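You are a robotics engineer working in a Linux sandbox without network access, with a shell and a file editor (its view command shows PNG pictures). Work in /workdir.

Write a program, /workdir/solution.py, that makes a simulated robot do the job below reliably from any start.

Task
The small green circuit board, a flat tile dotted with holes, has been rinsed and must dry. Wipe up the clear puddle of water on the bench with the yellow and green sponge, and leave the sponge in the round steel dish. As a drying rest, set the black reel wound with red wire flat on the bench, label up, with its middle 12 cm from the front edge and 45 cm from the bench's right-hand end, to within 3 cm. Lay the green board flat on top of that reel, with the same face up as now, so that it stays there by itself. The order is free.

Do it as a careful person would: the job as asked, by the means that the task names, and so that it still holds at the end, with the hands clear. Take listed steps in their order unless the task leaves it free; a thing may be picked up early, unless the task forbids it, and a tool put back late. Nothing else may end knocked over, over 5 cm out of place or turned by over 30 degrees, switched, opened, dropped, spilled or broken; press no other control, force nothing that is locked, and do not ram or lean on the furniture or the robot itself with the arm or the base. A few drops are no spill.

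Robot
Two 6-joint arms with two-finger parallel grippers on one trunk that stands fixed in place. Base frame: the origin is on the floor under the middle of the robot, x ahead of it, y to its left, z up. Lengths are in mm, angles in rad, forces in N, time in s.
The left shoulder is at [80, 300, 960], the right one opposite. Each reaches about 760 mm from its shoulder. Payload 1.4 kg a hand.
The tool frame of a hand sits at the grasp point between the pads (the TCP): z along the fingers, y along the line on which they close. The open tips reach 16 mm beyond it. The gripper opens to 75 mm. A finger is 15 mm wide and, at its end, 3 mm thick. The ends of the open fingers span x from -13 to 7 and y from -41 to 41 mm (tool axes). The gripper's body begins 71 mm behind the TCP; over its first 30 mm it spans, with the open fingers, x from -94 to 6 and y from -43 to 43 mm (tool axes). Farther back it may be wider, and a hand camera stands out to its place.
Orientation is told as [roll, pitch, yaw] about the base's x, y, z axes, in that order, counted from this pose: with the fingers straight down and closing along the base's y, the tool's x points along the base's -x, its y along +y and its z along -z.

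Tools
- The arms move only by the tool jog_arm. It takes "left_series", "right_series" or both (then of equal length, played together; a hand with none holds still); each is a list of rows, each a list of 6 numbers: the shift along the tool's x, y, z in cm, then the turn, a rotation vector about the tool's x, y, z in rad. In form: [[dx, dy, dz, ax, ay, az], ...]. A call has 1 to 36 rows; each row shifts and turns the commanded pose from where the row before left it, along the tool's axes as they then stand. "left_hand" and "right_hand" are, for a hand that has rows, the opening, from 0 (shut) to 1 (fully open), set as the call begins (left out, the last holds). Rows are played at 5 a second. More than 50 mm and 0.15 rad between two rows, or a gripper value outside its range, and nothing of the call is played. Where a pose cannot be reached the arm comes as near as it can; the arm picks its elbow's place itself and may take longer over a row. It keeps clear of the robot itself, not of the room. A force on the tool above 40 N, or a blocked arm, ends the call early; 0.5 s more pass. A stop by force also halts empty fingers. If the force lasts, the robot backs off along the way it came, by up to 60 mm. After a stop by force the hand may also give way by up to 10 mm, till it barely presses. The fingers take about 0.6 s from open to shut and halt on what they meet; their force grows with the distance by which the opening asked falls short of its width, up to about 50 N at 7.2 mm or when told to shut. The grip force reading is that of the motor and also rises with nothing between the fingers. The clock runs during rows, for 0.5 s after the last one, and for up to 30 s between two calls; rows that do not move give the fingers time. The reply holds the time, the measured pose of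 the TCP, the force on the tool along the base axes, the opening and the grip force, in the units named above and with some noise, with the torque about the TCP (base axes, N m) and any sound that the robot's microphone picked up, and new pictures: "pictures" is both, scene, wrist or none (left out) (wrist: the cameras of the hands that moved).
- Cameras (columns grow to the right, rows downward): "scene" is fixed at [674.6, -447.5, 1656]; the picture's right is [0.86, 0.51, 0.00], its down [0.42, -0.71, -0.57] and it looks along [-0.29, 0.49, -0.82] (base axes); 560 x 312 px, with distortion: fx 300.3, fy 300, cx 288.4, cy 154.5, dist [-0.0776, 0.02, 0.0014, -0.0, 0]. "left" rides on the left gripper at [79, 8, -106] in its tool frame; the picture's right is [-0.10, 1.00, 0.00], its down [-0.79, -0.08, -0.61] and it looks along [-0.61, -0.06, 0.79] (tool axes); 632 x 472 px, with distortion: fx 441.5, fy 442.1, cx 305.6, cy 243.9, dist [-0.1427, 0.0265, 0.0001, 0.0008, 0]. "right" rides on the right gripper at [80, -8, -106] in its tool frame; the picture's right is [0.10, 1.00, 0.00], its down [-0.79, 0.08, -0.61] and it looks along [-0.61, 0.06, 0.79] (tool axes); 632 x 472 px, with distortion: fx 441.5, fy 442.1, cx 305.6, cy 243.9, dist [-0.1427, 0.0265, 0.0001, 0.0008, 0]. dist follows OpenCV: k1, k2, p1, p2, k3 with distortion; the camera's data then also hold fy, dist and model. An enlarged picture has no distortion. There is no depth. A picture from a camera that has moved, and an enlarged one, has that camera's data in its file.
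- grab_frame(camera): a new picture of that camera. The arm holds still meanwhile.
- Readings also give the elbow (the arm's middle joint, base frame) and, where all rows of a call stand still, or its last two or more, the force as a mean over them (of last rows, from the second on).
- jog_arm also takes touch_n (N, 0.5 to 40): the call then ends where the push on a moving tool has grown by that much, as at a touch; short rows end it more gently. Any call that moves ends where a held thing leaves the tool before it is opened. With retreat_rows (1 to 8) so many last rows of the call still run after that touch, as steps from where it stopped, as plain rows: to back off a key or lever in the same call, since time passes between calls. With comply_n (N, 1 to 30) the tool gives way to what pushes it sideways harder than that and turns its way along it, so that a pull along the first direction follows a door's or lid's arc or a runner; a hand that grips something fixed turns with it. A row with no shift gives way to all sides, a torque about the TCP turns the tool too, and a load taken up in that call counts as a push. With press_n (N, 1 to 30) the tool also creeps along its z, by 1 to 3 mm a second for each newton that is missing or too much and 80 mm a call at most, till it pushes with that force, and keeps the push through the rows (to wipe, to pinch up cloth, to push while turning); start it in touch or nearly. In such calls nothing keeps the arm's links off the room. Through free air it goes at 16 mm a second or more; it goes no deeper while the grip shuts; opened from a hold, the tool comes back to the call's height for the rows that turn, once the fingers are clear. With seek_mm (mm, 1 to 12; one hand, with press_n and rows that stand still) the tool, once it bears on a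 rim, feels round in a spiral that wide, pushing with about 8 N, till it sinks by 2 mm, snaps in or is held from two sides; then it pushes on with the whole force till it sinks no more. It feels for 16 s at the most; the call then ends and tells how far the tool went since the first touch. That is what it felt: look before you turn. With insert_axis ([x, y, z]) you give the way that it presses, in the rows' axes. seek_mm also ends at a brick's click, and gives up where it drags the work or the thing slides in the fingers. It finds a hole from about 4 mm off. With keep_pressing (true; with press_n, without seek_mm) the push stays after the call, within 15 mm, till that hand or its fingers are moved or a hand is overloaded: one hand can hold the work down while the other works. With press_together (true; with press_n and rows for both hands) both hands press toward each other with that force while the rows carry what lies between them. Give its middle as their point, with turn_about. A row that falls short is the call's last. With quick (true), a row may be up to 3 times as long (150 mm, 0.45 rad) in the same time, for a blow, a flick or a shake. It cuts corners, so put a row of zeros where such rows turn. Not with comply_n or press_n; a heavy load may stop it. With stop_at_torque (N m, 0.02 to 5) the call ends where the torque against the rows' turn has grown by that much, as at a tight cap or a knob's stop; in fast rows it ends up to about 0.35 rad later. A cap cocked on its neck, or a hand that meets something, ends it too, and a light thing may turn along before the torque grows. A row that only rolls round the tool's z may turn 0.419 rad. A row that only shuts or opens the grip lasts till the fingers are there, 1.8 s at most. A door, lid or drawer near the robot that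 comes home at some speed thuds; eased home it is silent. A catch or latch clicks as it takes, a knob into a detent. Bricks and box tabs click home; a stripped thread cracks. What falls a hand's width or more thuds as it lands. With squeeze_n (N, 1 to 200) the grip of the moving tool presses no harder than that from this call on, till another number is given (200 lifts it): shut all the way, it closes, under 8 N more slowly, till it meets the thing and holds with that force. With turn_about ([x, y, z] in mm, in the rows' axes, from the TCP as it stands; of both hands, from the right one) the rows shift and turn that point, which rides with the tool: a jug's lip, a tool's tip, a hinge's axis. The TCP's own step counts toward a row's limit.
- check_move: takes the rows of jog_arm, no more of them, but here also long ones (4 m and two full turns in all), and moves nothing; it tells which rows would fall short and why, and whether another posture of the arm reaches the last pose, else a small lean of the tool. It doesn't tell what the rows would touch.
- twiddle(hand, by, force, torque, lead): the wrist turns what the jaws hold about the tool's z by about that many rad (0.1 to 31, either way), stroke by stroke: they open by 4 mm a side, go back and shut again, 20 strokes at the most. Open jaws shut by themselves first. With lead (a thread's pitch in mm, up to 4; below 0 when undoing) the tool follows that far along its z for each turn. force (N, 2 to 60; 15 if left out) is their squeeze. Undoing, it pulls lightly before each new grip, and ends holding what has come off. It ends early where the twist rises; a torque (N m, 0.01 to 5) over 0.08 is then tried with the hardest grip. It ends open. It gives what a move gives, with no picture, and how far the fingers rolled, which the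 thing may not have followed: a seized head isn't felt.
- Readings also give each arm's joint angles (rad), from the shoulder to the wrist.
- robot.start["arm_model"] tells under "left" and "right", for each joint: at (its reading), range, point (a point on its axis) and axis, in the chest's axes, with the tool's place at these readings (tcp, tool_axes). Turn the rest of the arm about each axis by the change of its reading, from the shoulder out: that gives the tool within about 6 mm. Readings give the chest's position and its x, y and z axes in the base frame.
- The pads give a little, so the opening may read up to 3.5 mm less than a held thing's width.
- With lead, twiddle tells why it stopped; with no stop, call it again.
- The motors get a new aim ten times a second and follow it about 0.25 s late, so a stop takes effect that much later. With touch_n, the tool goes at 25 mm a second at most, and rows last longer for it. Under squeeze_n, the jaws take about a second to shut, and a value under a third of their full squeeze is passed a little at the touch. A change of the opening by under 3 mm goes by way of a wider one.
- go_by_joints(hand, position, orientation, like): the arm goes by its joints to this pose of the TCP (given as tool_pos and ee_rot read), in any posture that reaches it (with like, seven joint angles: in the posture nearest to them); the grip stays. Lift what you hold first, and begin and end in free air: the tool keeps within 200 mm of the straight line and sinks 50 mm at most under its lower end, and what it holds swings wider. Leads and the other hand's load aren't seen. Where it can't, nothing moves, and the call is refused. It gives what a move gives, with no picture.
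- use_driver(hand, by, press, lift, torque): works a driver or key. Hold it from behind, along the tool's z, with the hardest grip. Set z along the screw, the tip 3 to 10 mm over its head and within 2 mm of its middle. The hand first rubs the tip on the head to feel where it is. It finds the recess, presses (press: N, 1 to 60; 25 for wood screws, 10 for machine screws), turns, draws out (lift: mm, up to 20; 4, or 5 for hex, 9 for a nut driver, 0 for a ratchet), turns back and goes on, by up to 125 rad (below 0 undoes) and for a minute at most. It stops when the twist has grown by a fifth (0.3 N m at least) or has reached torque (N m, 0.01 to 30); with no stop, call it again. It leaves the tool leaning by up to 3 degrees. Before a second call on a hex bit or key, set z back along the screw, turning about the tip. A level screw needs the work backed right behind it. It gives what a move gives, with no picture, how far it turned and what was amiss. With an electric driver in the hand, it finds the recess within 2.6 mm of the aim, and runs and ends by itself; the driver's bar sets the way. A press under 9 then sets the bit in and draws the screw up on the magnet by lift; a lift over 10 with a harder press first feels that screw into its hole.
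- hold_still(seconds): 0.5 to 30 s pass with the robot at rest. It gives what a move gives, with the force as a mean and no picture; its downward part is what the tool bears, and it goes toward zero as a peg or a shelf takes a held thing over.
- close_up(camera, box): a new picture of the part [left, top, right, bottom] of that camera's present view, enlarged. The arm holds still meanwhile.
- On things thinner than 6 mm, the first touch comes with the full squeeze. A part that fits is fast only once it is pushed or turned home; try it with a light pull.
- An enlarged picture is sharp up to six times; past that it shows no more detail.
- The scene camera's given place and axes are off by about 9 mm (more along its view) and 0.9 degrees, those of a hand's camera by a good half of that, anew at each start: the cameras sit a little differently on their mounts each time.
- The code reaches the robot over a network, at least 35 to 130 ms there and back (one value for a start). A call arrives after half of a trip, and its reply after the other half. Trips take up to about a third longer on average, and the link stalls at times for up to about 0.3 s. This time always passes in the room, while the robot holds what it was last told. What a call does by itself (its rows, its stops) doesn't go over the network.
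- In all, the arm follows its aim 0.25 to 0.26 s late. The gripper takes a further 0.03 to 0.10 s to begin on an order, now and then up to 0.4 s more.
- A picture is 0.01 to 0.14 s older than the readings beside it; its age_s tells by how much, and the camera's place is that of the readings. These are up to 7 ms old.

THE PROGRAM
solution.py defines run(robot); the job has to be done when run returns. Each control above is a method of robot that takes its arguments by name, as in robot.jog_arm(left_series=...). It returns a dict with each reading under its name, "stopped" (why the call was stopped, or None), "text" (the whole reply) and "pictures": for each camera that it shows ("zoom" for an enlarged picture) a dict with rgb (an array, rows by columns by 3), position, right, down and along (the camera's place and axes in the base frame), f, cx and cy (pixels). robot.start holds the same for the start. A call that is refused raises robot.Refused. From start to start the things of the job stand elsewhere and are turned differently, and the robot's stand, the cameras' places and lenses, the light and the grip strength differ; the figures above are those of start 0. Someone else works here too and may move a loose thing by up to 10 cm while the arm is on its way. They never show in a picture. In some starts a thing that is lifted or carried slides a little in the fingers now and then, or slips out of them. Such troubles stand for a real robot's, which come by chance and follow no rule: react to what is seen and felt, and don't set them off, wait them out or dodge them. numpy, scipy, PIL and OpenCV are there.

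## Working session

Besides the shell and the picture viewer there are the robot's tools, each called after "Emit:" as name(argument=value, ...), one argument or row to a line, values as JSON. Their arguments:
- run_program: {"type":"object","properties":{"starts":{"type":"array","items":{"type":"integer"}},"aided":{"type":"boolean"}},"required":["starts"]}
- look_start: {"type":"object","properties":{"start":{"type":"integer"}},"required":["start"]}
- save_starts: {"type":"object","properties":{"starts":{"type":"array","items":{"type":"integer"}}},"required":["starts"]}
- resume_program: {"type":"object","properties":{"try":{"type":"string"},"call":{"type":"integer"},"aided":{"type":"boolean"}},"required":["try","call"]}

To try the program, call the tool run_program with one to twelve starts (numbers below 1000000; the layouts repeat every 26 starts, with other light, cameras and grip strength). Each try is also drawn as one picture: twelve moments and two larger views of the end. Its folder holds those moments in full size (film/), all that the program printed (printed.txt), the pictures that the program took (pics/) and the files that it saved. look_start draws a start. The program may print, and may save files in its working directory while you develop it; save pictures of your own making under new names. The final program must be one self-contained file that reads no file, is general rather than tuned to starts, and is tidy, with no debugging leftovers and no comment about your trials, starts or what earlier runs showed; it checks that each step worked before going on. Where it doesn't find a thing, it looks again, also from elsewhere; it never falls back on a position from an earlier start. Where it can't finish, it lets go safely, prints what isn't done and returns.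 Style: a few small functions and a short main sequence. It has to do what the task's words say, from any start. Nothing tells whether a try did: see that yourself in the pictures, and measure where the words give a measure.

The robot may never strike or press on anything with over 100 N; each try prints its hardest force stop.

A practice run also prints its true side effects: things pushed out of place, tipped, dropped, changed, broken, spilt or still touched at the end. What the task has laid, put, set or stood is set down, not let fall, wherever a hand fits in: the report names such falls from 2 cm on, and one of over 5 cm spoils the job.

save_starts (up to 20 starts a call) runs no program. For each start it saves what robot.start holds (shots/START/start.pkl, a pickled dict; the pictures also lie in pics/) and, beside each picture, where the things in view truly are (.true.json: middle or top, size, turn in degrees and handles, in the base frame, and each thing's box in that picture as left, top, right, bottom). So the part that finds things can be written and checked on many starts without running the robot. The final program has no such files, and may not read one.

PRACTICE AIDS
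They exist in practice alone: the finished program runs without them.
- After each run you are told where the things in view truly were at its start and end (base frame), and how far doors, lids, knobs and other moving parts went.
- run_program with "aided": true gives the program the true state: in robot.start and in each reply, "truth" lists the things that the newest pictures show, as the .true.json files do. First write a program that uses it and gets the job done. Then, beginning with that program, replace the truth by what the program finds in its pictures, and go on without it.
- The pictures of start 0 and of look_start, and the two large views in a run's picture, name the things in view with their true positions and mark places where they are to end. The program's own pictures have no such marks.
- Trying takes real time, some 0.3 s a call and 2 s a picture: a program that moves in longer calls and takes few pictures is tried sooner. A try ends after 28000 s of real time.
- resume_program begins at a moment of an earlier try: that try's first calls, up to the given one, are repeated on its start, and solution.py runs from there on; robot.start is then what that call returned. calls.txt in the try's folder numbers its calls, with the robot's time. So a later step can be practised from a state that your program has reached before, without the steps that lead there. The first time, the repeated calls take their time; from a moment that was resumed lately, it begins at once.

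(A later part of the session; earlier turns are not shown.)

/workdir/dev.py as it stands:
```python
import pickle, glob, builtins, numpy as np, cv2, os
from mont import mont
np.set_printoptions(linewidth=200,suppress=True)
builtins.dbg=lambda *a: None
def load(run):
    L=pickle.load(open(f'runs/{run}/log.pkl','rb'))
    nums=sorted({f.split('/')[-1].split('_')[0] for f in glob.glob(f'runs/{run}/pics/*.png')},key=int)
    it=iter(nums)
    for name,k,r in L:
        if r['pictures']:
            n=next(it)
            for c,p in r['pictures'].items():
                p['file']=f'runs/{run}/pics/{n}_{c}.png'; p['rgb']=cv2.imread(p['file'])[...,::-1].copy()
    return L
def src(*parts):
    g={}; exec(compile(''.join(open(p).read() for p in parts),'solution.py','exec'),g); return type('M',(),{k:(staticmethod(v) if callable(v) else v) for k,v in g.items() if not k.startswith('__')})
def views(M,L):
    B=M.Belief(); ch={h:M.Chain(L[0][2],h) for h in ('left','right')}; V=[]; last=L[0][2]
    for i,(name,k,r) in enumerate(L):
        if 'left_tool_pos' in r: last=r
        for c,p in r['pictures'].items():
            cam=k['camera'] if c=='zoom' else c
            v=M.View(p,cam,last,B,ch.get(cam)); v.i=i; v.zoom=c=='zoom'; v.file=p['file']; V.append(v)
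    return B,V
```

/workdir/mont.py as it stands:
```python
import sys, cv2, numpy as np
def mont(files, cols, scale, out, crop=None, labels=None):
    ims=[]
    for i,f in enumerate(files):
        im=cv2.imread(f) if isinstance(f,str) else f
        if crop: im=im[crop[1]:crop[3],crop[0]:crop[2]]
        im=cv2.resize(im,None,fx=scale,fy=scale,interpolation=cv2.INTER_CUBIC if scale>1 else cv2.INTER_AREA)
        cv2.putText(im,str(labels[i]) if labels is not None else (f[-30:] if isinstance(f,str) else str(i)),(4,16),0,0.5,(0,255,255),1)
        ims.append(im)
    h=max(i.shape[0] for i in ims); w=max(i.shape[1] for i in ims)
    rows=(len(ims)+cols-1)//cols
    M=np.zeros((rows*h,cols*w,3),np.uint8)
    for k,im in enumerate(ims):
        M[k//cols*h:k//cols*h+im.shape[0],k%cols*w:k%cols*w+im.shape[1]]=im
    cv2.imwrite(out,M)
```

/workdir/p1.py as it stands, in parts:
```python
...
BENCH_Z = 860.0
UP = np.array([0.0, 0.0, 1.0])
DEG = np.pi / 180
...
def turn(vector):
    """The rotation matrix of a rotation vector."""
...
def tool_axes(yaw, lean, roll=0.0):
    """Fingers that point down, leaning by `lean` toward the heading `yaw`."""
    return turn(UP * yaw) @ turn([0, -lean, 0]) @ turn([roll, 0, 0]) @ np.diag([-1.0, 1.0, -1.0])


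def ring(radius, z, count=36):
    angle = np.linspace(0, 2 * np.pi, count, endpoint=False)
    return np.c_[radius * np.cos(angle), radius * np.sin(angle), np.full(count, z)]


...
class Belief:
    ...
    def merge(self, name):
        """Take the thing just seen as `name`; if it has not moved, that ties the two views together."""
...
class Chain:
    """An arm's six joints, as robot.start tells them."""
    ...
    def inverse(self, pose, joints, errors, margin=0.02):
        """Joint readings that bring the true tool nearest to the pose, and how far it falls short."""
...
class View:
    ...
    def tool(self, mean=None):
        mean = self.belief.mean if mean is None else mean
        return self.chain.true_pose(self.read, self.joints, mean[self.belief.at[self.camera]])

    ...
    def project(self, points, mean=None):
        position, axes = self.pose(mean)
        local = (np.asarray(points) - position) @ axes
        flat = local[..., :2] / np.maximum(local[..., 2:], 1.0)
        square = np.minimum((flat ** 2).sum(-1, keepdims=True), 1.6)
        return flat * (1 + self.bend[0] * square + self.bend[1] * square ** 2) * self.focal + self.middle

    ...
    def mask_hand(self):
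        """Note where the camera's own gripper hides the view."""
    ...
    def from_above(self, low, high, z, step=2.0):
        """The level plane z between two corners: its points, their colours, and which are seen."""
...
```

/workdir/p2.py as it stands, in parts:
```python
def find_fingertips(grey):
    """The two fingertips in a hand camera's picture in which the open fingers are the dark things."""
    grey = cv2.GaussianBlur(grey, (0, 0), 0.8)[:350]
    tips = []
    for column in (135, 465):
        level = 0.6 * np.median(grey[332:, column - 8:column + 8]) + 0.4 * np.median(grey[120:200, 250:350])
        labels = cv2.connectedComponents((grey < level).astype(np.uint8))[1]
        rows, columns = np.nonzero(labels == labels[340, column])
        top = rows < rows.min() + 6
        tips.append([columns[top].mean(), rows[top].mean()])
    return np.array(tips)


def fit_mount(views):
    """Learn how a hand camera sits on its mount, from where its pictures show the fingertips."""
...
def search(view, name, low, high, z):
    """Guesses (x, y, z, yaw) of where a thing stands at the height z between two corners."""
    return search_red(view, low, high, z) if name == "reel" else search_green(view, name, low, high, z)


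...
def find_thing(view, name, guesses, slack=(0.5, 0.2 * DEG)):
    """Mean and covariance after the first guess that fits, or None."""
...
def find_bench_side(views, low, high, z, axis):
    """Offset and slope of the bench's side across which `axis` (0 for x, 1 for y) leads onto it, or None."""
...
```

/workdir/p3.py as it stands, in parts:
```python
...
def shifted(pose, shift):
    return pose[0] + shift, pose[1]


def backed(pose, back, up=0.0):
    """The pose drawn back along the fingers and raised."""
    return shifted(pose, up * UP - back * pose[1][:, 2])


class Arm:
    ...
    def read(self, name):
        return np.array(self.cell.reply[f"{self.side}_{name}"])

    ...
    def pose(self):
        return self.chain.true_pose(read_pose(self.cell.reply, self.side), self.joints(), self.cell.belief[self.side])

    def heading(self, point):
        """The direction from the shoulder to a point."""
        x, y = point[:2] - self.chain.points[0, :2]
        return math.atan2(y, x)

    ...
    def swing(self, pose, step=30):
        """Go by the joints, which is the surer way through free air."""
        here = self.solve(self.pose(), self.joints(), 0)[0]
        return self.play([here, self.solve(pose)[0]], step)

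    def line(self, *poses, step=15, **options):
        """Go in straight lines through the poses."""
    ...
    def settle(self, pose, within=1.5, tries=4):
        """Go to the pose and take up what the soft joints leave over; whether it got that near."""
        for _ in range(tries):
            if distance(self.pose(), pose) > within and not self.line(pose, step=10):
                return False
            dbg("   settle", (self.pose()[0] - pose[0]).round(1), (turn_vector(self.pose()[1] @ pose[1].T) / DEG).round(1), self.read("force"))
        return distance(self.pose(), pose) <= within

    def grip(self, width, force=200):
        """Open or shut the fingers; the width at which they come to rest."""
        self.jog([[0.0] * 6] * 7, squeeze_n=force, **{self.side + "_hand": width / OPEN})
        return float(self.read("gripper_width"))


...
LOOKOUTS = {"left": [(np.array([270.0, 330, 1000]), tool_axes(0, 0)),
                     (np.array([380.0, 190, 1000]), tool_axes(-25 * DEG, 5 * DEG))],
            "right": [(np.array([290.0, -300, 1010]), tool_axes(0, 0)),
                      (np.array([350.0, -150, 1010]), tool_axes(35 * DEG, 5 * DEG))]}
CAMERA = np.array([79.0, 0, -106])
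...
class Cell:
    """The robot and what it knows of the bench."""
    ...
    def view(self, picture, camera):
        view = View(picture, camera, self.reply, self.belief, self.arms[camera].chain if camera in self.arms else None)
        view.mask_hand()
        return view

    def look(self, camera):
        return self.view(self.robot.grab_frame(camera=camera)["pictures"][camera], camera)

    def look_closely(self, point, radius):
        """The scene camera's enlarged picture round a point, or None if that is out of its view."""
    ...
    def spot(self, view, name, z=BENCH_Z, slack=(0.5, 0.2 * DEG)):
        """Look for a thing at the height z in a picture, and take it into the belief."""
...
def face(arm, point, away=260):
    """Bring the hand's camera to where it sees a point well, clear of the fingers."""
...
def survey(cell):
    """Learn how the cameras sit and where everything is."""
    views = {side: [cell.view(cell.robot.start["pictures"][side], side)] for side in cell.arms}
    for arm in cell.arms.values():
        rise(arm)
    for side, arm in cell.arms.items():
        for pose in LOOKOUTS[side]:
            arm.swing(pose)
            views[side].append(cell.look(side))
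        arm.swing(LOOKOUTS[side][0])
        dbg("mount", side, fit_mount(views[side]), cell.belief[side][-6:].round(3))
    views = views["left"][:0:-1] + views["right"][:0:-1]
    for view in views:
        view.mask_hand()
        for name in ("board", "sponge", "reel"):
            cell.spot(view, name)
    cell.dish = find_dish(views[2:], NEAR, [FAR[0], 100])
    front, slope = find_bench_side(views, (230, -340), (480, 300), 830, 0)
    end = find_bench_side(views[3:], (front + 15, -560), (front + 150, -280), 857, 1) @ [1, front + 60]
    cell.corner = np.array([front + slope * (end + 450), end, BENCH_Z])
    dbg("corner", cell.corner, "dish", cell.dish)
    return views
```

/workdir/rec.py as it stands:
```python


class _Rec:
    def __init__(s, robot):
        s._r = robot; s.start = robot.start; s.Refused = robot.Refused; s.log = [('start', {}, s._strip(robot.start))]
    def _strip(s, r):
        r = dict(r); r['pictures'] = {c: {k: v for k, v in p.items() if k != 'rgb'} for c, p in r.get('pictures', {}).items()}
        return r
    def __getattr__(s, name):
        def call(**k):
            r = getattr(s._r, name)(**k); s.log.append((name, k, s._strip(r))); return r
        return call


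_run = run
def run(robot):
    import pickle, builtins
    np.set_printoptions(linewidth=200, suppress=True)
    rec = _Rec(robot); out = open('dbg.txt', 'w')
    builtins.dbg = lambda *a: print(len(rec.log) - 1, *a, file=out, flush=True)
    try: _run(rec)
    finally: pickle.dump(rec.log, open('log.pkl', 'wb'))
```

View /workdir/v/b0.png

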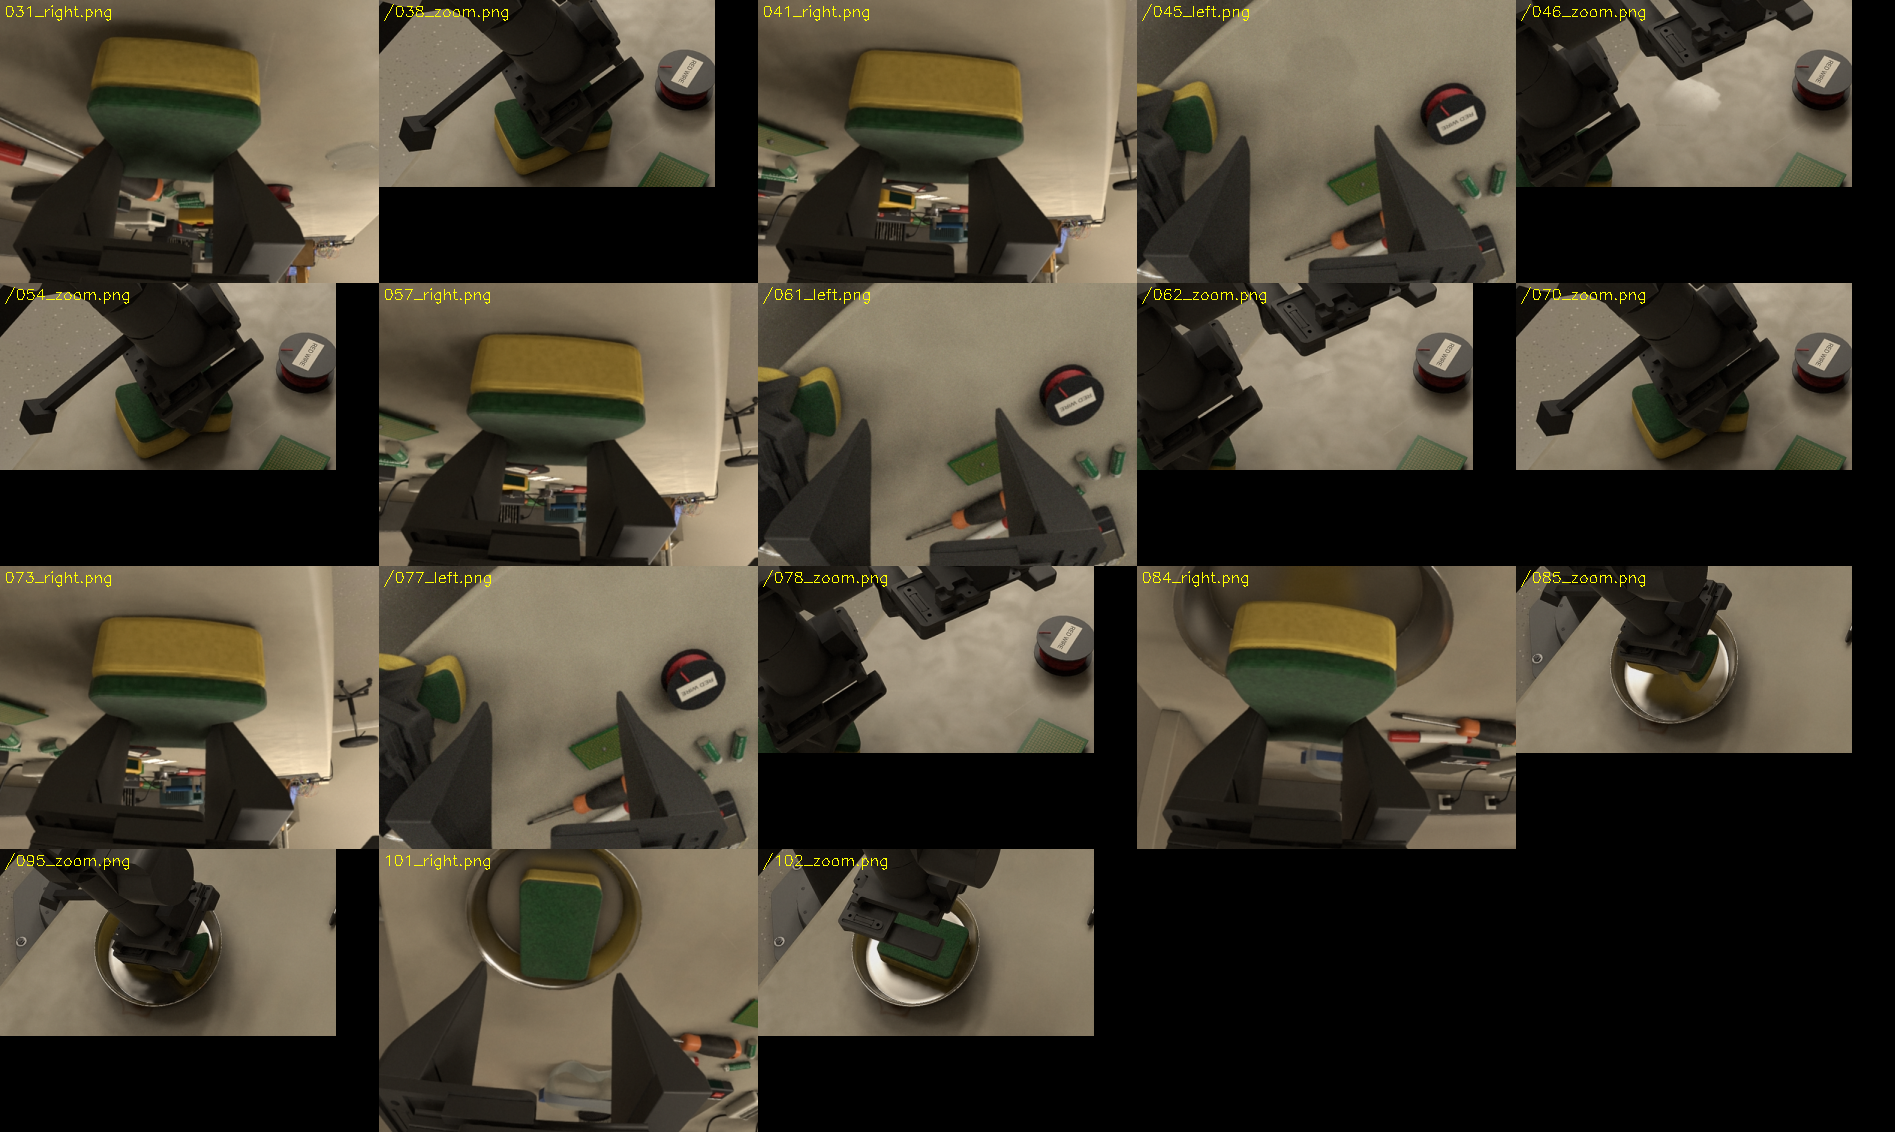

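View /workdir/v/b2.png

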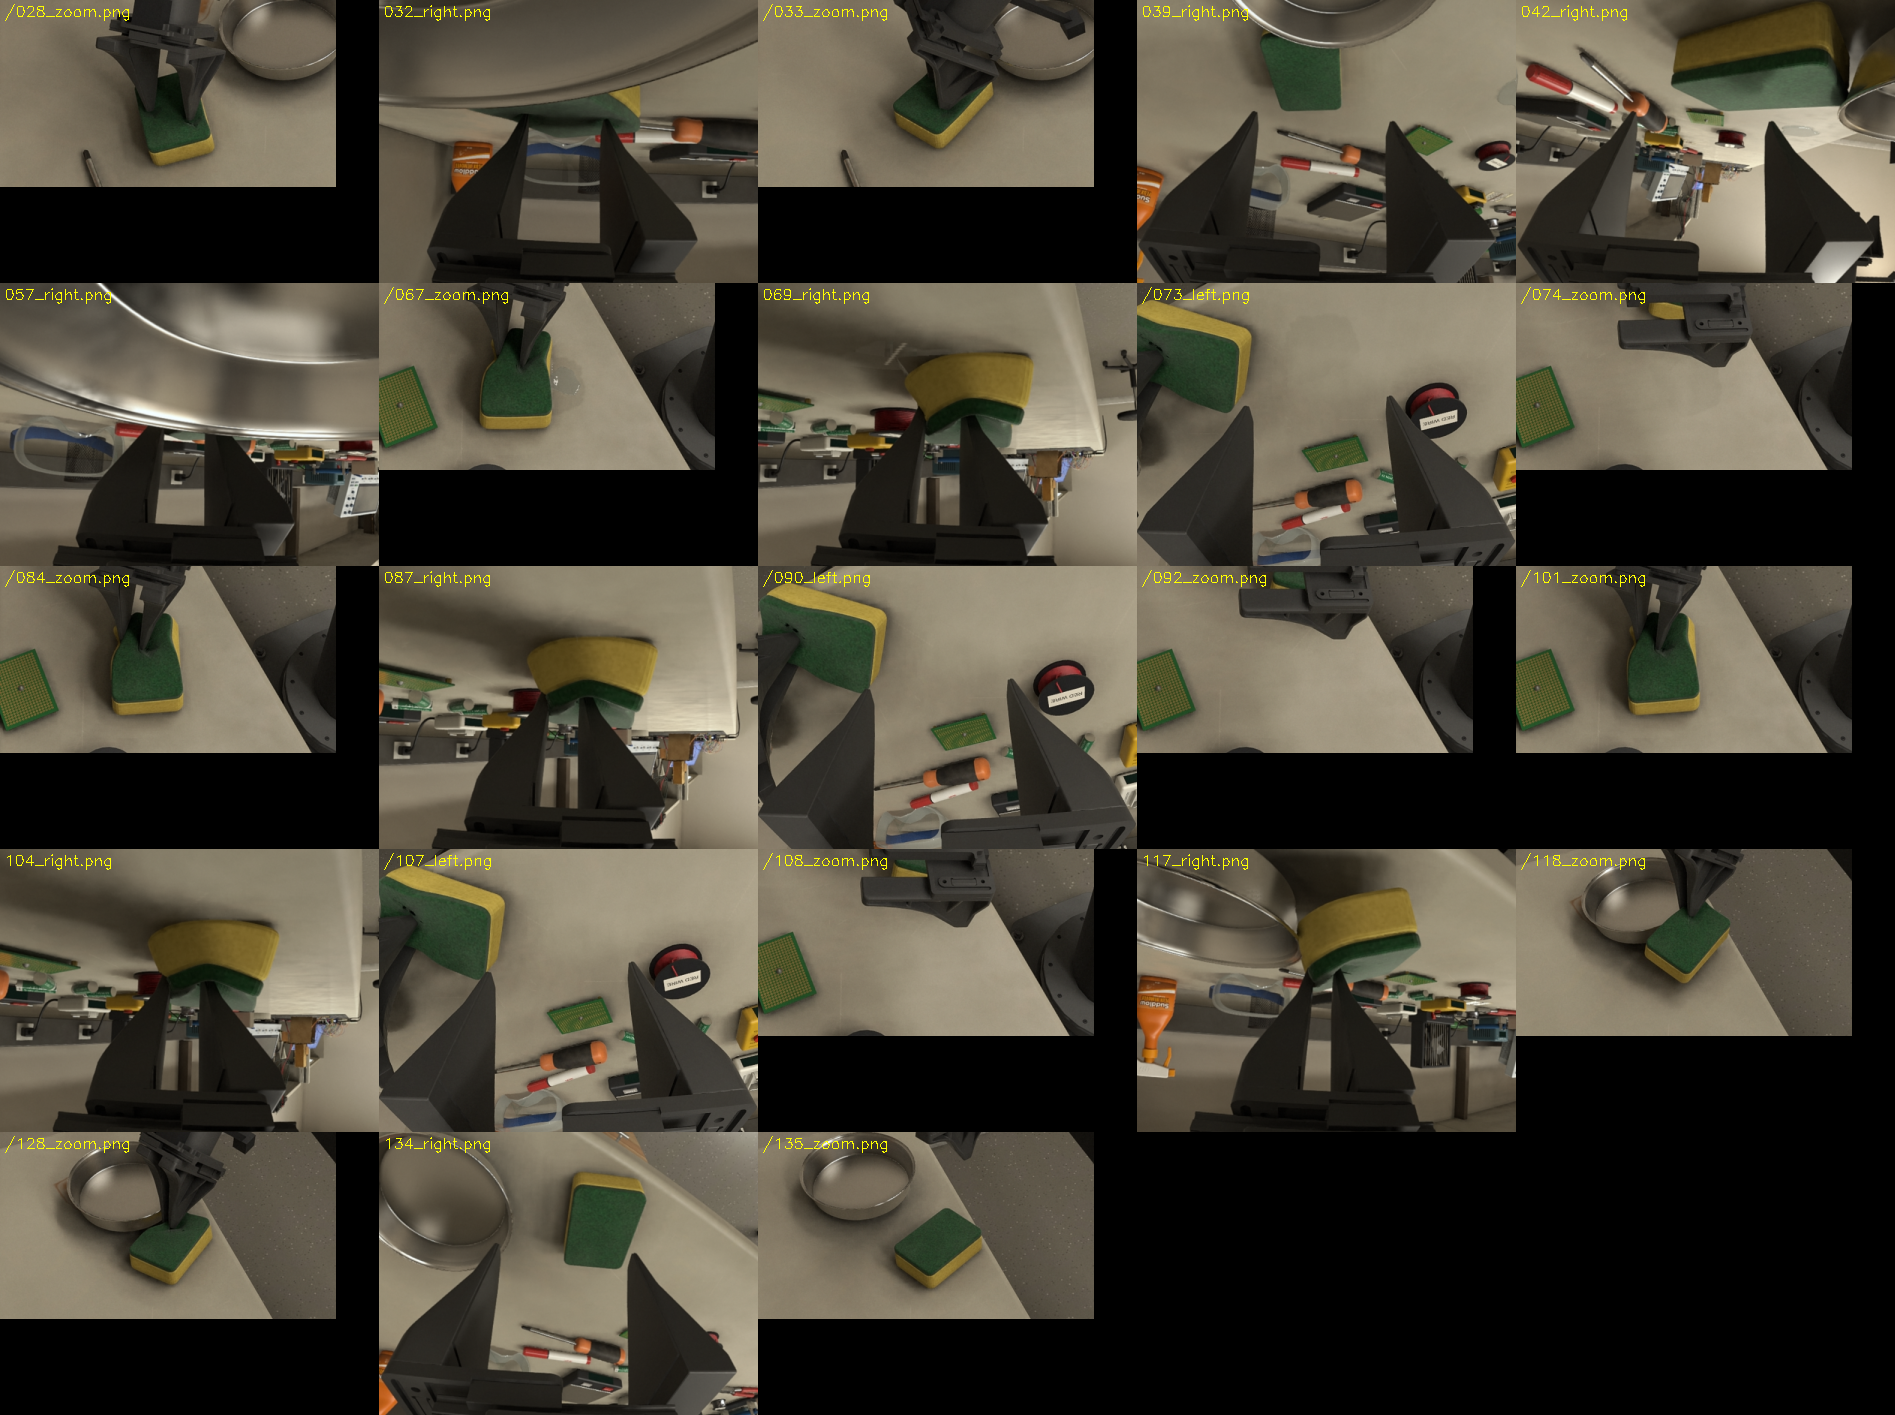

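```bash
cd /workdir && cat > t5.py <<'E'
from dev import *
M=src('p1.py','p2.py')
ims=[]
for run,h,idx in (('007_start2','right',(0,1,2)),('005_start12','right',(0,1,2))):
    L=load(run); B,V=views(M,L); vs=[v for v in V if v.camera==h and not v.zoom][:3]
    greys=[v.rgb.mean(2)/np.percentile(v.rgb.mean(2),75) for v in vs]
    g=np.max(greys,0); print(M.find_fingertips(g))
    ims+=[v.rgb[...,::-1].astype(np.uint8) for v in vs]+[cv2.cvtColor(np.clip(g*200,0,255).astype(np.uint8),cv2.COLOR_GRAY2BGR)]
    v=vs[0]; tcp,ax=v.tool(); print(v.project(M.TIP*[[1,-1,1],[1,1,1]]@ax.T+tcp))
mont(ims,4,0.75,'v/a.png')
E
python t5.py
```

```text
[[225.56967213 126.33196721]
 [425.74468085 205.21276596]]
[[184.90165299 192.78151132]
 [425.80673169 212.57114491]]
[[186.72727273 188.25      ]
 [417.87096774 224.12903226]]
[[183.77343214 192.04361145]
 [424.93099801 211.52026573]]
```

View /workdir/v/a.png

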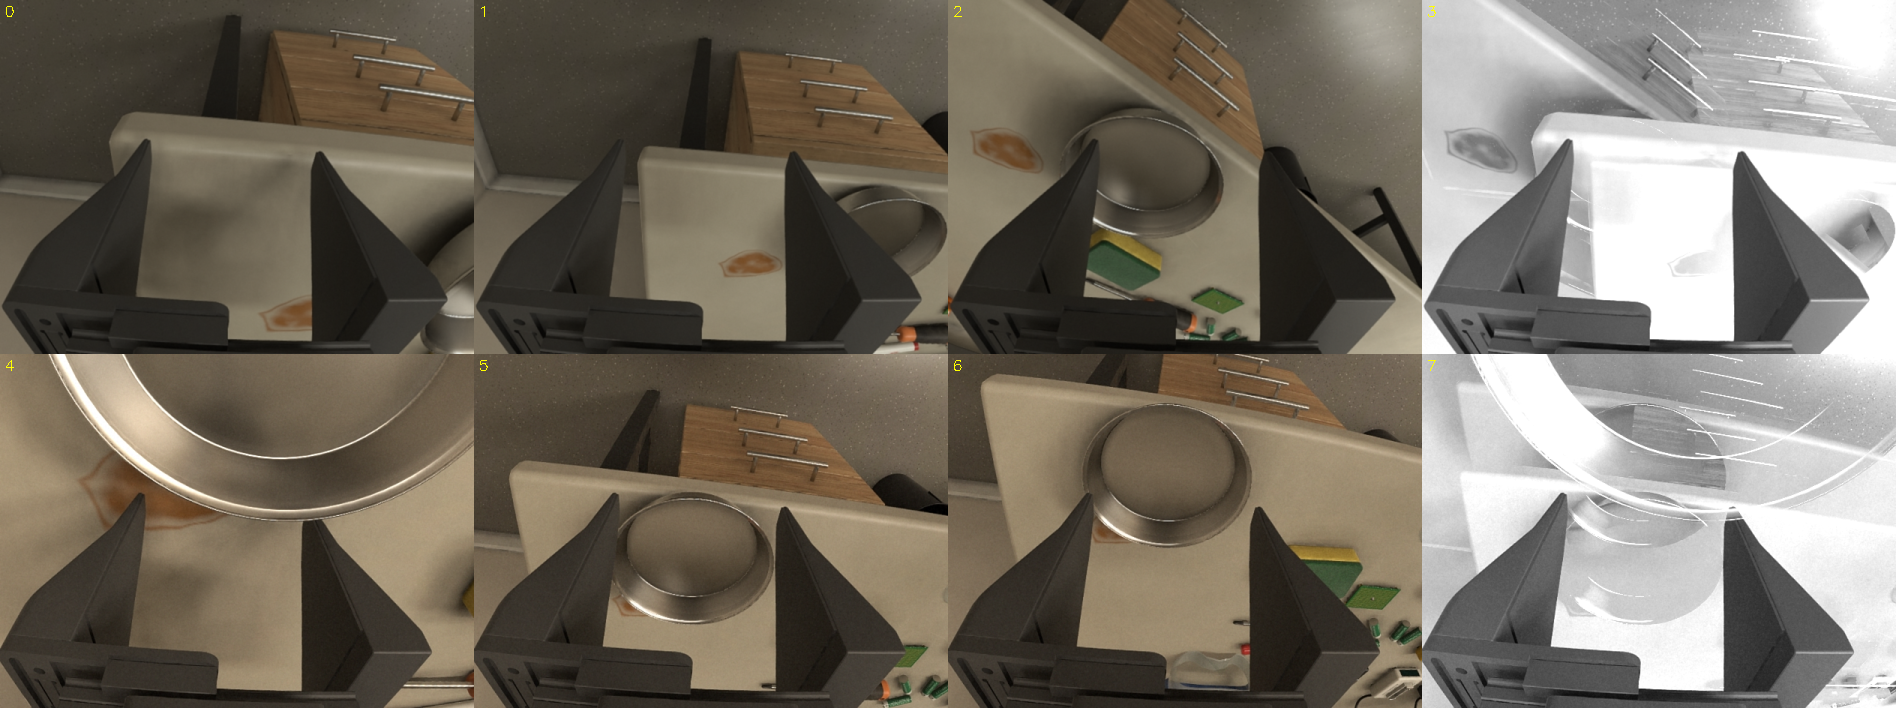

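```bash
cd /workdir && cat > t6.py <<'E'
from dev import *
M=src('p1.py','p2.py')
d=pickle.load(open('shots/0/start.pkl','rb')); c=M.Chain(d,'right'); D=M.DEG
for z in (885,900,925,960):
  o=[]
  for L in range(10,66,5):
    rs=[r for r in range(250,760,5) if c.inverse((np.array([60.+r,-300,z]),M.tool_axes(0,L*D)),c.start,np.zeros(15),0.06)[1]<1]
    o.append(f'{L}:{min(rs)}-{max(rs)}')
  print(z,*o)
E
python t6.py
python - <<'E'
s=open('/workdir/p3.py').read()
s=s.replace('''(np.array([380.0, 190, 1000]), tool_axes(-25 * DEG, 5 * DEG))],''','''(np.array([380.0, 190, 1000]), tool_axes(-25 * DEG, 5 * DEG)),
                     (np.array([420.0, 100, 1000]), tool_axes(-30 * DEG, 15 * DEG))],''')
s=s.replace('''(np.array([350.0, -150, 1010]), tool_axes(35 * DEG, 5 * DEG))]}''','''(np.array([350.0, -150, 1010]), tool_axes(35 * DEG, 5 * DEG)),
                      (np.array([400.0, -60, 1000]), tool_axes(40 * DEG, 15 * DEG))]}''')
s=s.replace("views = {side: [cell.view(cell.robot.start[\"pictures\"][side], side)] for side in cell.arms}","views = {side: [] for side in cell.arms}")
s=s.replace('views["left"][:0:-1] + views["right"][:0:-1]','views["left"][::-1] + views["right"][::-1]').replace("views[2:]","views[3:]").replace("find_bench_side(views[3:]","find_bench_side(views[5:]")
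open('/workdir/p3.py','w').write(s)
s=open('/workdir/p2.py').read()
s=s.replace("level = 0.6 * np.median(grey[332:, column - 8:column + 8]) + 0.4 * np.median(grey[120:200, 250:350])","level = 0.65 * np.median(grey[332:, column - 8:column + 8]) + 0.35 * np.median(grey[120:200, 250:350])")
open('/workdir/p2.py','w').write(s)
E
cat > e1.py <<'E'


def run(robot):
    cell = Cell(robot)
    views = survey(cell)
    arm = cell.arms["right"]; lean = 30 * DEG; spot = np.array([440., -30, 860]); h = arm.heading(spot)
    cases = [(0, 75, 25, 8, 90), (None, 50, 37, 8, 90), (None, 75, 37, 8, 90), (None, 62, 33, 8, 45), (None, 50, 37, 8, 45), (None, 62, 33, 8, 25), (None, 50, 35, 12, 0), (None, 50, 35, 8, None)]
    for rel, opening, height, force, nxt in cases:
        face(arm, cell.belief["sponge"][:3]); cell.spot(cell.look("right"), "sponge"); s = cell.belief["sponge"].copy()
        yaw = h if rel is None else (s[3] + np.pi / 2 - 0.5) % np.pi - np.pi / 2 + 0.5
        g = np.r_[s[:2], BENCH_Z + height], tool_axes(yaw, lean); off = (s[3] - yaw + np.pi / 2) % np.pi - np.pi / 2
        arm.grip(opening); arm.swing(backed(g, 25, 10)); arm.settle(backed(g, 25), 2.5); arm.settle(g, 2, 3)
        dbg("CASE", round(off / DEG), opening, height, force, (arm.pose()[0] - g[0]).round(1), arm.read("force")); cell.look_closely(g[0], 80)
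        w = arm.grip(0, force); arm.line(shifted(g, 25 * UP)); dbg("width", w, arm.read("gripper_width")); cell.look("right"); cell.look_closely(g[0], 80)
        a = np.r_[spot[:2], BENCH_Z + height], tool_axes(h, lean); e = turn(UP * h)[:, 1]; down = (a[1].T @ -UP).tolist()
        arm.line(shifted(a, 20 * UP)); arm.line(a)
        arm.line(*[shifted(a, k * e) for k in (30, -30, 30, -30, 0)], step=10, press_n=3, insert_axis=down); dbg("stroke", (arm.pose()[0] - a[0]).round(1), arm.read("force"), arm.read("gripper_width"))
        arm.line(shifted(a, 20 * UP)); dbg("width", arm.read("gripper_width")); cell.look("right")
        if nxt is None: break
        t = (nxt * DEG - off + np.pi / 2) % np.pi - np.pi / 2
        b = a[0], tool_axes(h + np.clip(t, -1.2, 1.2), lean)
        arm.line(shifted(b, 20 * UP), b); arm.grip(75)
    D = cell.dish; yaw = arm.heading(D); p = (D[:3] + (height + 1) * UP, tool_axes(yaw, lean))
    arm.line(shifted(arm.pose(), 40 * UP), shifted(p, 60 * UP)); arm.settle(shifted(p, 55 * UP)); cell.look("right")
    arm.settle(shifted(p, 25 * UP))
    for dz in (15, 10, 4, 0):
        arm.line(shifted(p, dz * UP)); dbg("down", dz, (arm.pose()[0] - p[0]).round(1), arm.read("force"))
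    cell.look_closely(D[:3], 120)
    arm.grip(75); face(arm, D[:3]); cell.look("right"); dbg([t for t in cell.reply["truth"] if t["name"] == "sponge"])
    arm.grip(40); arm.swing(shifted(p, 40 * UP)); arm.settle(shifted(p, 30 * UP), 2.5)
    arm.line(p, *[shifted(p, k) for k in ring(4, 0, 8)], p, step=5); dbg("pressed", (arm.pose()[0] - p[0]).round(1), arm.read("force"))
    arm.line(shifted(p, 40 * UP)); arm.grip(75);  face(arm, D[:3]); cell.look("right")
E
cat p1.py p2.py p3.py e1.py rec.py > solution.py; python -c "import solution"
```

```text
885 10:250-505 15:250-530 20:250-550 25:250-570 30:250-595 35:250-615 40:250-640 45:250-660 50:250-680 55:250-700 60:260-715 65:295-730
900 10:250-500 15:250-520 20:250-545 25:250-565 30:250-590 35:250-610 40:250-635 45:250-655 50:250-675 55:250-695 60:250-710 65:275-730
925 10:250-490 15:250-510 20:250-535 25:250-555 30:250-580 35:250-605 40:250-625 45:250-650 50:250-670 55:250-690 60:250-705 65:250-725
960 10:250-465 15:250-495 20:250-520 25:250-540 30:250-565 35:250-590 40:250-610 45:250-635 50:250-655 55:250-680 60:250-695 65:250-715
```

Emit:
run_program(
  starts=[26],
  aided=true,
)

```text
start 26: the program ran to its end; ended at 347 s after 211 calls; force stops 0; side effects: none; picture: runs/008_start26/film.png
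truly, at the start (base frame, mm): sponge middle [482.0, -38.0, 876.0]; steel parts dish middle [446.0, -239.0, 881.0], turned 70.0 degrees; red wire reel middle [480.0, 210.0, 875.0], turned -90.0 degrees; green practice board middle [520.0, 90.0, 864.0], turned -90.0 degrees; rechargeable aa cell middle [600.0, 200.0, 867.0], turned 8.0 degrees; rechargeable aa cell middle [615.0, 235.0, 867.0], turned -18.0 degrees; cell tester middle [630.0, 330.0, 880.0], turned -90.0 degrees; 680 ohm resistor strip middle [600.0, 430.0, 861.0], turned -73.0 degrees; rechargeable aa cell middle [595.0, 145.0, 867.0], turned 40.0 degrees; rechargeable aa cell middle [650.0, 160.0, 867.0], turned -65.0 degrees; insulating tape middle [680.0, 440.0, 869.0], turned -90.0 degrees; cross screwdriver middle [600.0, 0.0, 875.0], turned -85.0 degrees; scale power button middle [727.0, 170.0, 888.0], slid to -0.0 (shut 0.0, open 2.0); pliers middle [613.0, 578.0, 868.0], turned -80.0 degrees; scale tare button middle [727.0, 110.0, 888.0], slid to -0.0 (shut 0.0, open 2.0); cell charger middle [790.0, 330.0, 881.0], turned -90.0 degrees
truly, at the end (base frame, mm): sponge middle [441.0, -78.0, 876.0]; steel parts dish middle [446.0, -239.0, 881.0], turned 70.0 degrees; red wire reel middle [480.0, 210.0, 875.0], turned -90.0 degrees; green practice board middle [520.0, 90.0, 864.0], turned -90.0 degrees; cross screwdriver middle [600.0, 0.0, 875.0], turned -85.0 degrees; marker pen middle [665.0, 0.0, 869.0], turned -76.0 degrees; safety goggles middle [780.0, -100.0, 897.0], turned -90.0 degrees; rechargeable aa cell middle [600.0, 200.0, 867.0], turned 8.0 degrees; rechargeable aa cell middle [615.0, 235.0, 867.0], turned -18.0 degrees; rechargeable aa cell middle [595.0, 145.0, 867.0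], turned 40.0 degrees; rechargeable aa cell middle [650.0, 160.0, 867.0], turned -65.0 degrees; pliers middle [613.0, 578.0, 868.0], turned -80.0 degrees
truly, parts that move: scale power button slides from 0 (shut) to 2 (open) mm: -0 at the start, -0 to -0 on the way, -0 at the end; scale tare button slides from 0 (shut) to 2 (open) mm: -0 at the start, -0 to -0 on the way, -0 at the end; tester spring contact slides from 0 (shut) to 5 (open) mm: -0 at the start, -0 to -0 on the way, -0 at the end; cell test button slides from 0 (shut) to 2 (open) mm: -0 at the start, -0 to -0 on the way, -0 at the end
```

```bash
cd /workdir && grep -v "share\|settle" runs/008_start26/dbg.txt | grep -v "^16 spot" | cut -c1-150; python -c "
from mont import *
import glob
f=sorted(glob.glob('runs/008_start26/pics/*.png'))[9:]
mont(f,10,0.3,'v/a.png',labels=[x[-13:] for x in f])"
```

```text
9 mount left True [ 2.885 -4.914  7.652  0.001  0.001 -0.003]
16 mount right True [-3.546 -0.538 -0.337 -0.    -0.002  0.007]
16 dish [ 451.25 -238.75  902.  ] [0.07, 0.54, 0.33] second 0.3
16 side 0 304 -2.7755575615628914e-17 426 1249 638.0
16 side 1 -401 -0.06 31 64 60.0
16 corner [ 303.92173368 -422.45967742  860.        ] dish [ 451.25 -238.75  860.      0.  ]
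18 spot sponge right [485.8  -39.54 859.97   0.98]
24 CASE 0 75 25 8 [2.4 0.8 0.3] [-4.6 -2.2 -0.2]
27 width 52.3 52.3
32 stroke [13.5  2.7 -4.2] [ 0.8 -3.   7.1] 48.4
33 width 48.6
39 spot sponge right [434.03 -22.44 860.05   2.54]
45 CASE -70 50 37 8 [2.3 2.6 6.2] [-4.5 -3.7  8.8]
48 width 2.6 0.0
53 stroke [3.5 2.  3.1] [0.7 0.3 6.3] 0.0
54 width 0.0
60 spot sponge right [424.11 -45.17 859.99   2.92]
68 CASE -48 75 37 8 [4.5 2.  5.1] [-2.5 -2.4  5.5]
71 width 32.8 16.1
76 STOP right stopped in row 6 (right hand): the held thing left the tool; the commanded pose is now the measured one []
76 stroke [ 2.9 29.6 14.3] [ 0.2  0.6 -0.4] 0.0
77 width 0.0
83 spot sponge right [ 414.02 -103.49  859.97    2.77]
89 CASE -57 62 33 8 [3.8 2.4 6.4] [-5.  -3.8 10.9]
92 width 22.9 15.6
97 STOP right stopped in row 19 (right hand): the held thing left the tool; the commanded pose is now the measured one []
97 stroke [ 0.5 36.4 12.6] [0.  1.  0.1] 0.0
98 width 0.0
104 spot sponge right [ 421.89 -100.4   860.01    2.9 ]
110 CASE -49 50 37 8 [2.4 1.7 5. ] [-5.9 -3.6  7.2]
113 width 8.6 0.0
116 STOP right stopped in row 6 (right hand): the held thing left the tool; the commanded pose is now the measured one []
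118 stroke [  8.7   4.7 -14.2] [ 0.1 -0.7  5.6] 0.0
119 width 0.0
125 spot sponge right [ 422.9  -100.7   860.03    2.9 ]
132 CASE -49 62 33 8 [3.6 2.  4.9] [-7.3 -3.4 12.3]
135 width 23.9 20.8
138 STOP right stopped in row 6 (right hand): the held thing left the tool; the commanded pose is now the measured one []
140 stroke [  7.9   4.5 -10.2] [1.6 0.3 6.3] 0.0
141 width 0.0
147 spot sponge right [423.34 -99.36 860.04   2.9 ]
153 CASE -49 50 35 12 [4.5 3.2 5.3] [-2.1 -1.3 10.7]
156 width 0.3 0.3
161 stroke [ 4.6 10.2  7.9] [-0.7 -1.4  6.7] 0.0
162 width 0.0
168 spot sponge right [407.33 -32.26 860.03   2.86]
175 CASE -51 50 35 8 [3.9 3.2 6.8] [-4.3 -3.4  8.1]
178 width 8.8 0.0
183 stroke [12.5 -0.8  4.4] [-1.7 -1.8  6.1] 0.0
184 width 0.0
186 STOP right stopped in row 3 (right hand): the held thing left the tool; the commanded pose is now the measured one []
194 down 15 [ 2.1 -0.2 17.8] [-0.7 -0.6  1.5]
195 down 10 [-0.7 -0.3  9. ] [ 1.2 -0.4  2.2]
196 down 4 [ 0.5 -0.1  4.6] [ 0.8 -0.4  2.4]
197 down 0 [0.3 0.2 0.1] [ 0.  -0.8  1.9]
202 [{'name': 'sponge', 'centre': [441.0, -78.0, 876.0], 'corners': [[494.0, -65.0, 889.0], [409.0, -34.0, 877.0], [389.0, -91.0, 863.0], [473.0, -121
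206 pressed [-0.8 -1.2  2.5] [-0.8 -0.1 -0.5]
```

View /workdir/v/a.png

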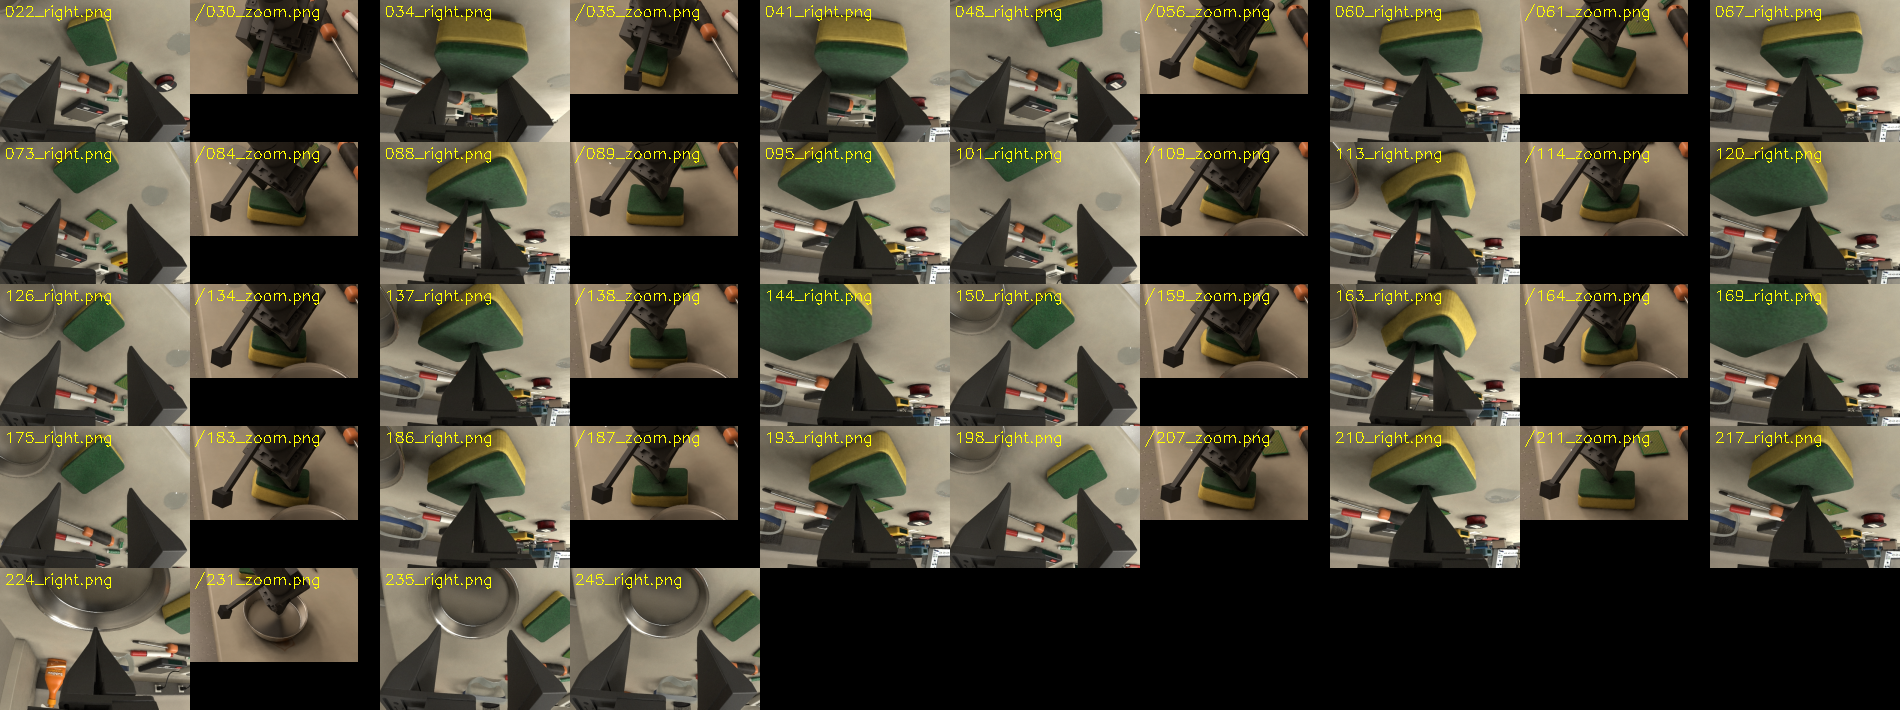

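```bash
cd /workdir && cat > t7.py <<'E'
from dev import *
M=src('p1.py','p2.py')
ims=[];lab=[]
for run,c in (('007_start0',(381,119)),('007_start2',(485,170))):
    L=load(run); B,V=views(M,L); vs=[v for v in V if v.camera=='left' and not v.zoom]
    M.fit_mount(vs[1:3])
    for v in vs[2:]:
        v.mask_hand(); M_=M.find_thing(v,'board',M.search(v,'board',(280,-400),(750,400),860))
        if M_: B.mean,B.cov=M_; B.merge('board')
    for v in vs[2:]:
        p,rgb,seen=v.from_above(np.array(c)-75,np.array(c)+75,860,1.0)
        t=np.log(cv2.GaussianBlur(rgb,(0,0),1.0)); t-=cv2.GaussianBlur(t,(0,0),30)
        ims.append(np.clip(128+t[...,::-1]*1200,0,255).astype(np.uint8)); lab.append(v.i)
mont(ims,4,2.4,'v/a.png',labels=lab)
E
python t7.py
```

```text
/workdir/t7.py:12: RuntimeWarning: divide by zero encountered in log
  t=np.log(cv2.GaussianBlur(rgb,(0,0),1.0)); t-=cv2.GaussianBlur(t,(0,0),30)
/workdir/t7.py:12: RuntimeWarning: invalid value encountered in subtract
  t=np.log(cv2.GaussianBlur(rgb,(0,0),1.0)); t-=cv2.GaussianBlur(t,(0,0),30)
/workdir/t7.py:13: RuntimeWarning: invalid value encountered in cast
  ims.append(np.clip(128+t[...,::-1]*1200,0,255).astype(np.uint8)); lab.append(v.i)
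```

View /workdir/v/a.png

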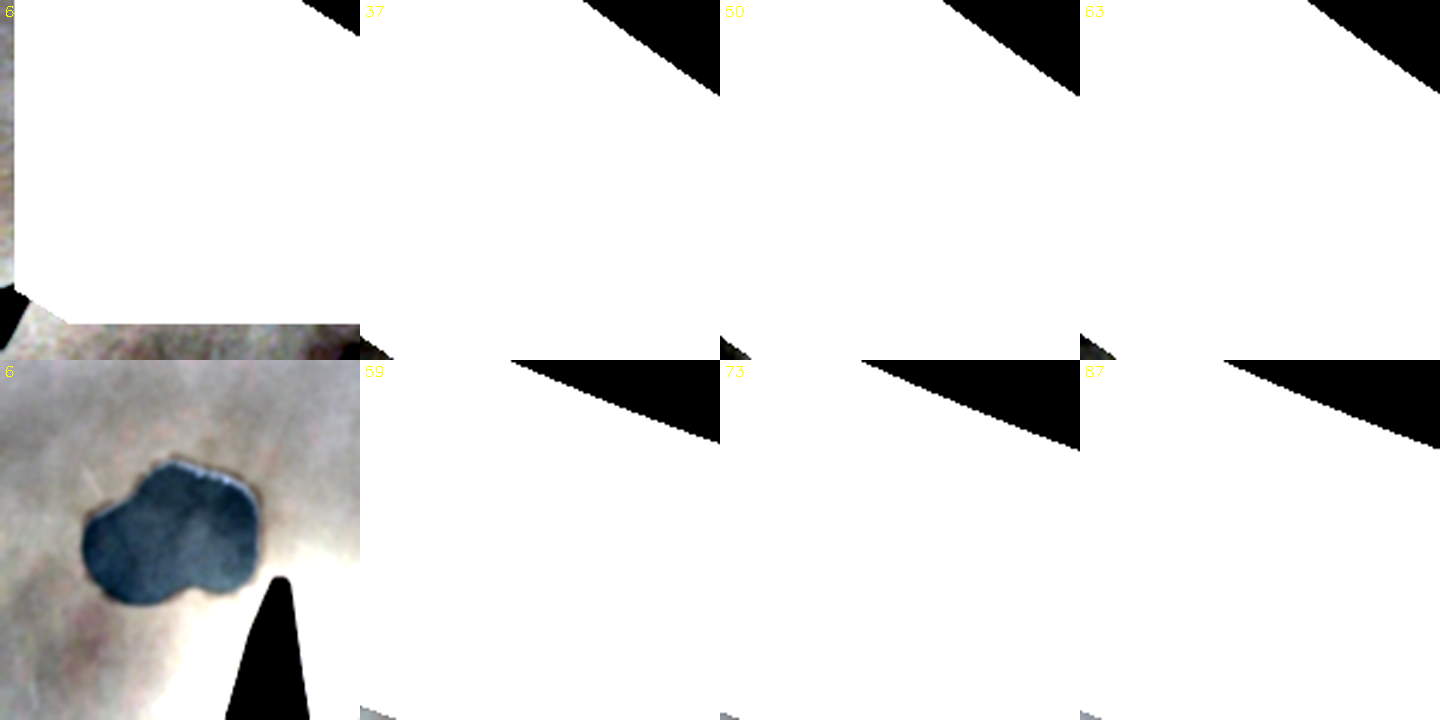

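```bash
cd /workdir && sed -i 's/t=np.log(cv2.GaussianBlur(rgb,(0,0),1.0)); t-=cv2.GaussianBlur(t,(0,0),30)/t=np.log(cv2.GaussianBlur(rgb,(0,0),1.0)+1); t-=np.median(t[seen],0)/' t7.py && python t7.py
```

```text
(no output)
```

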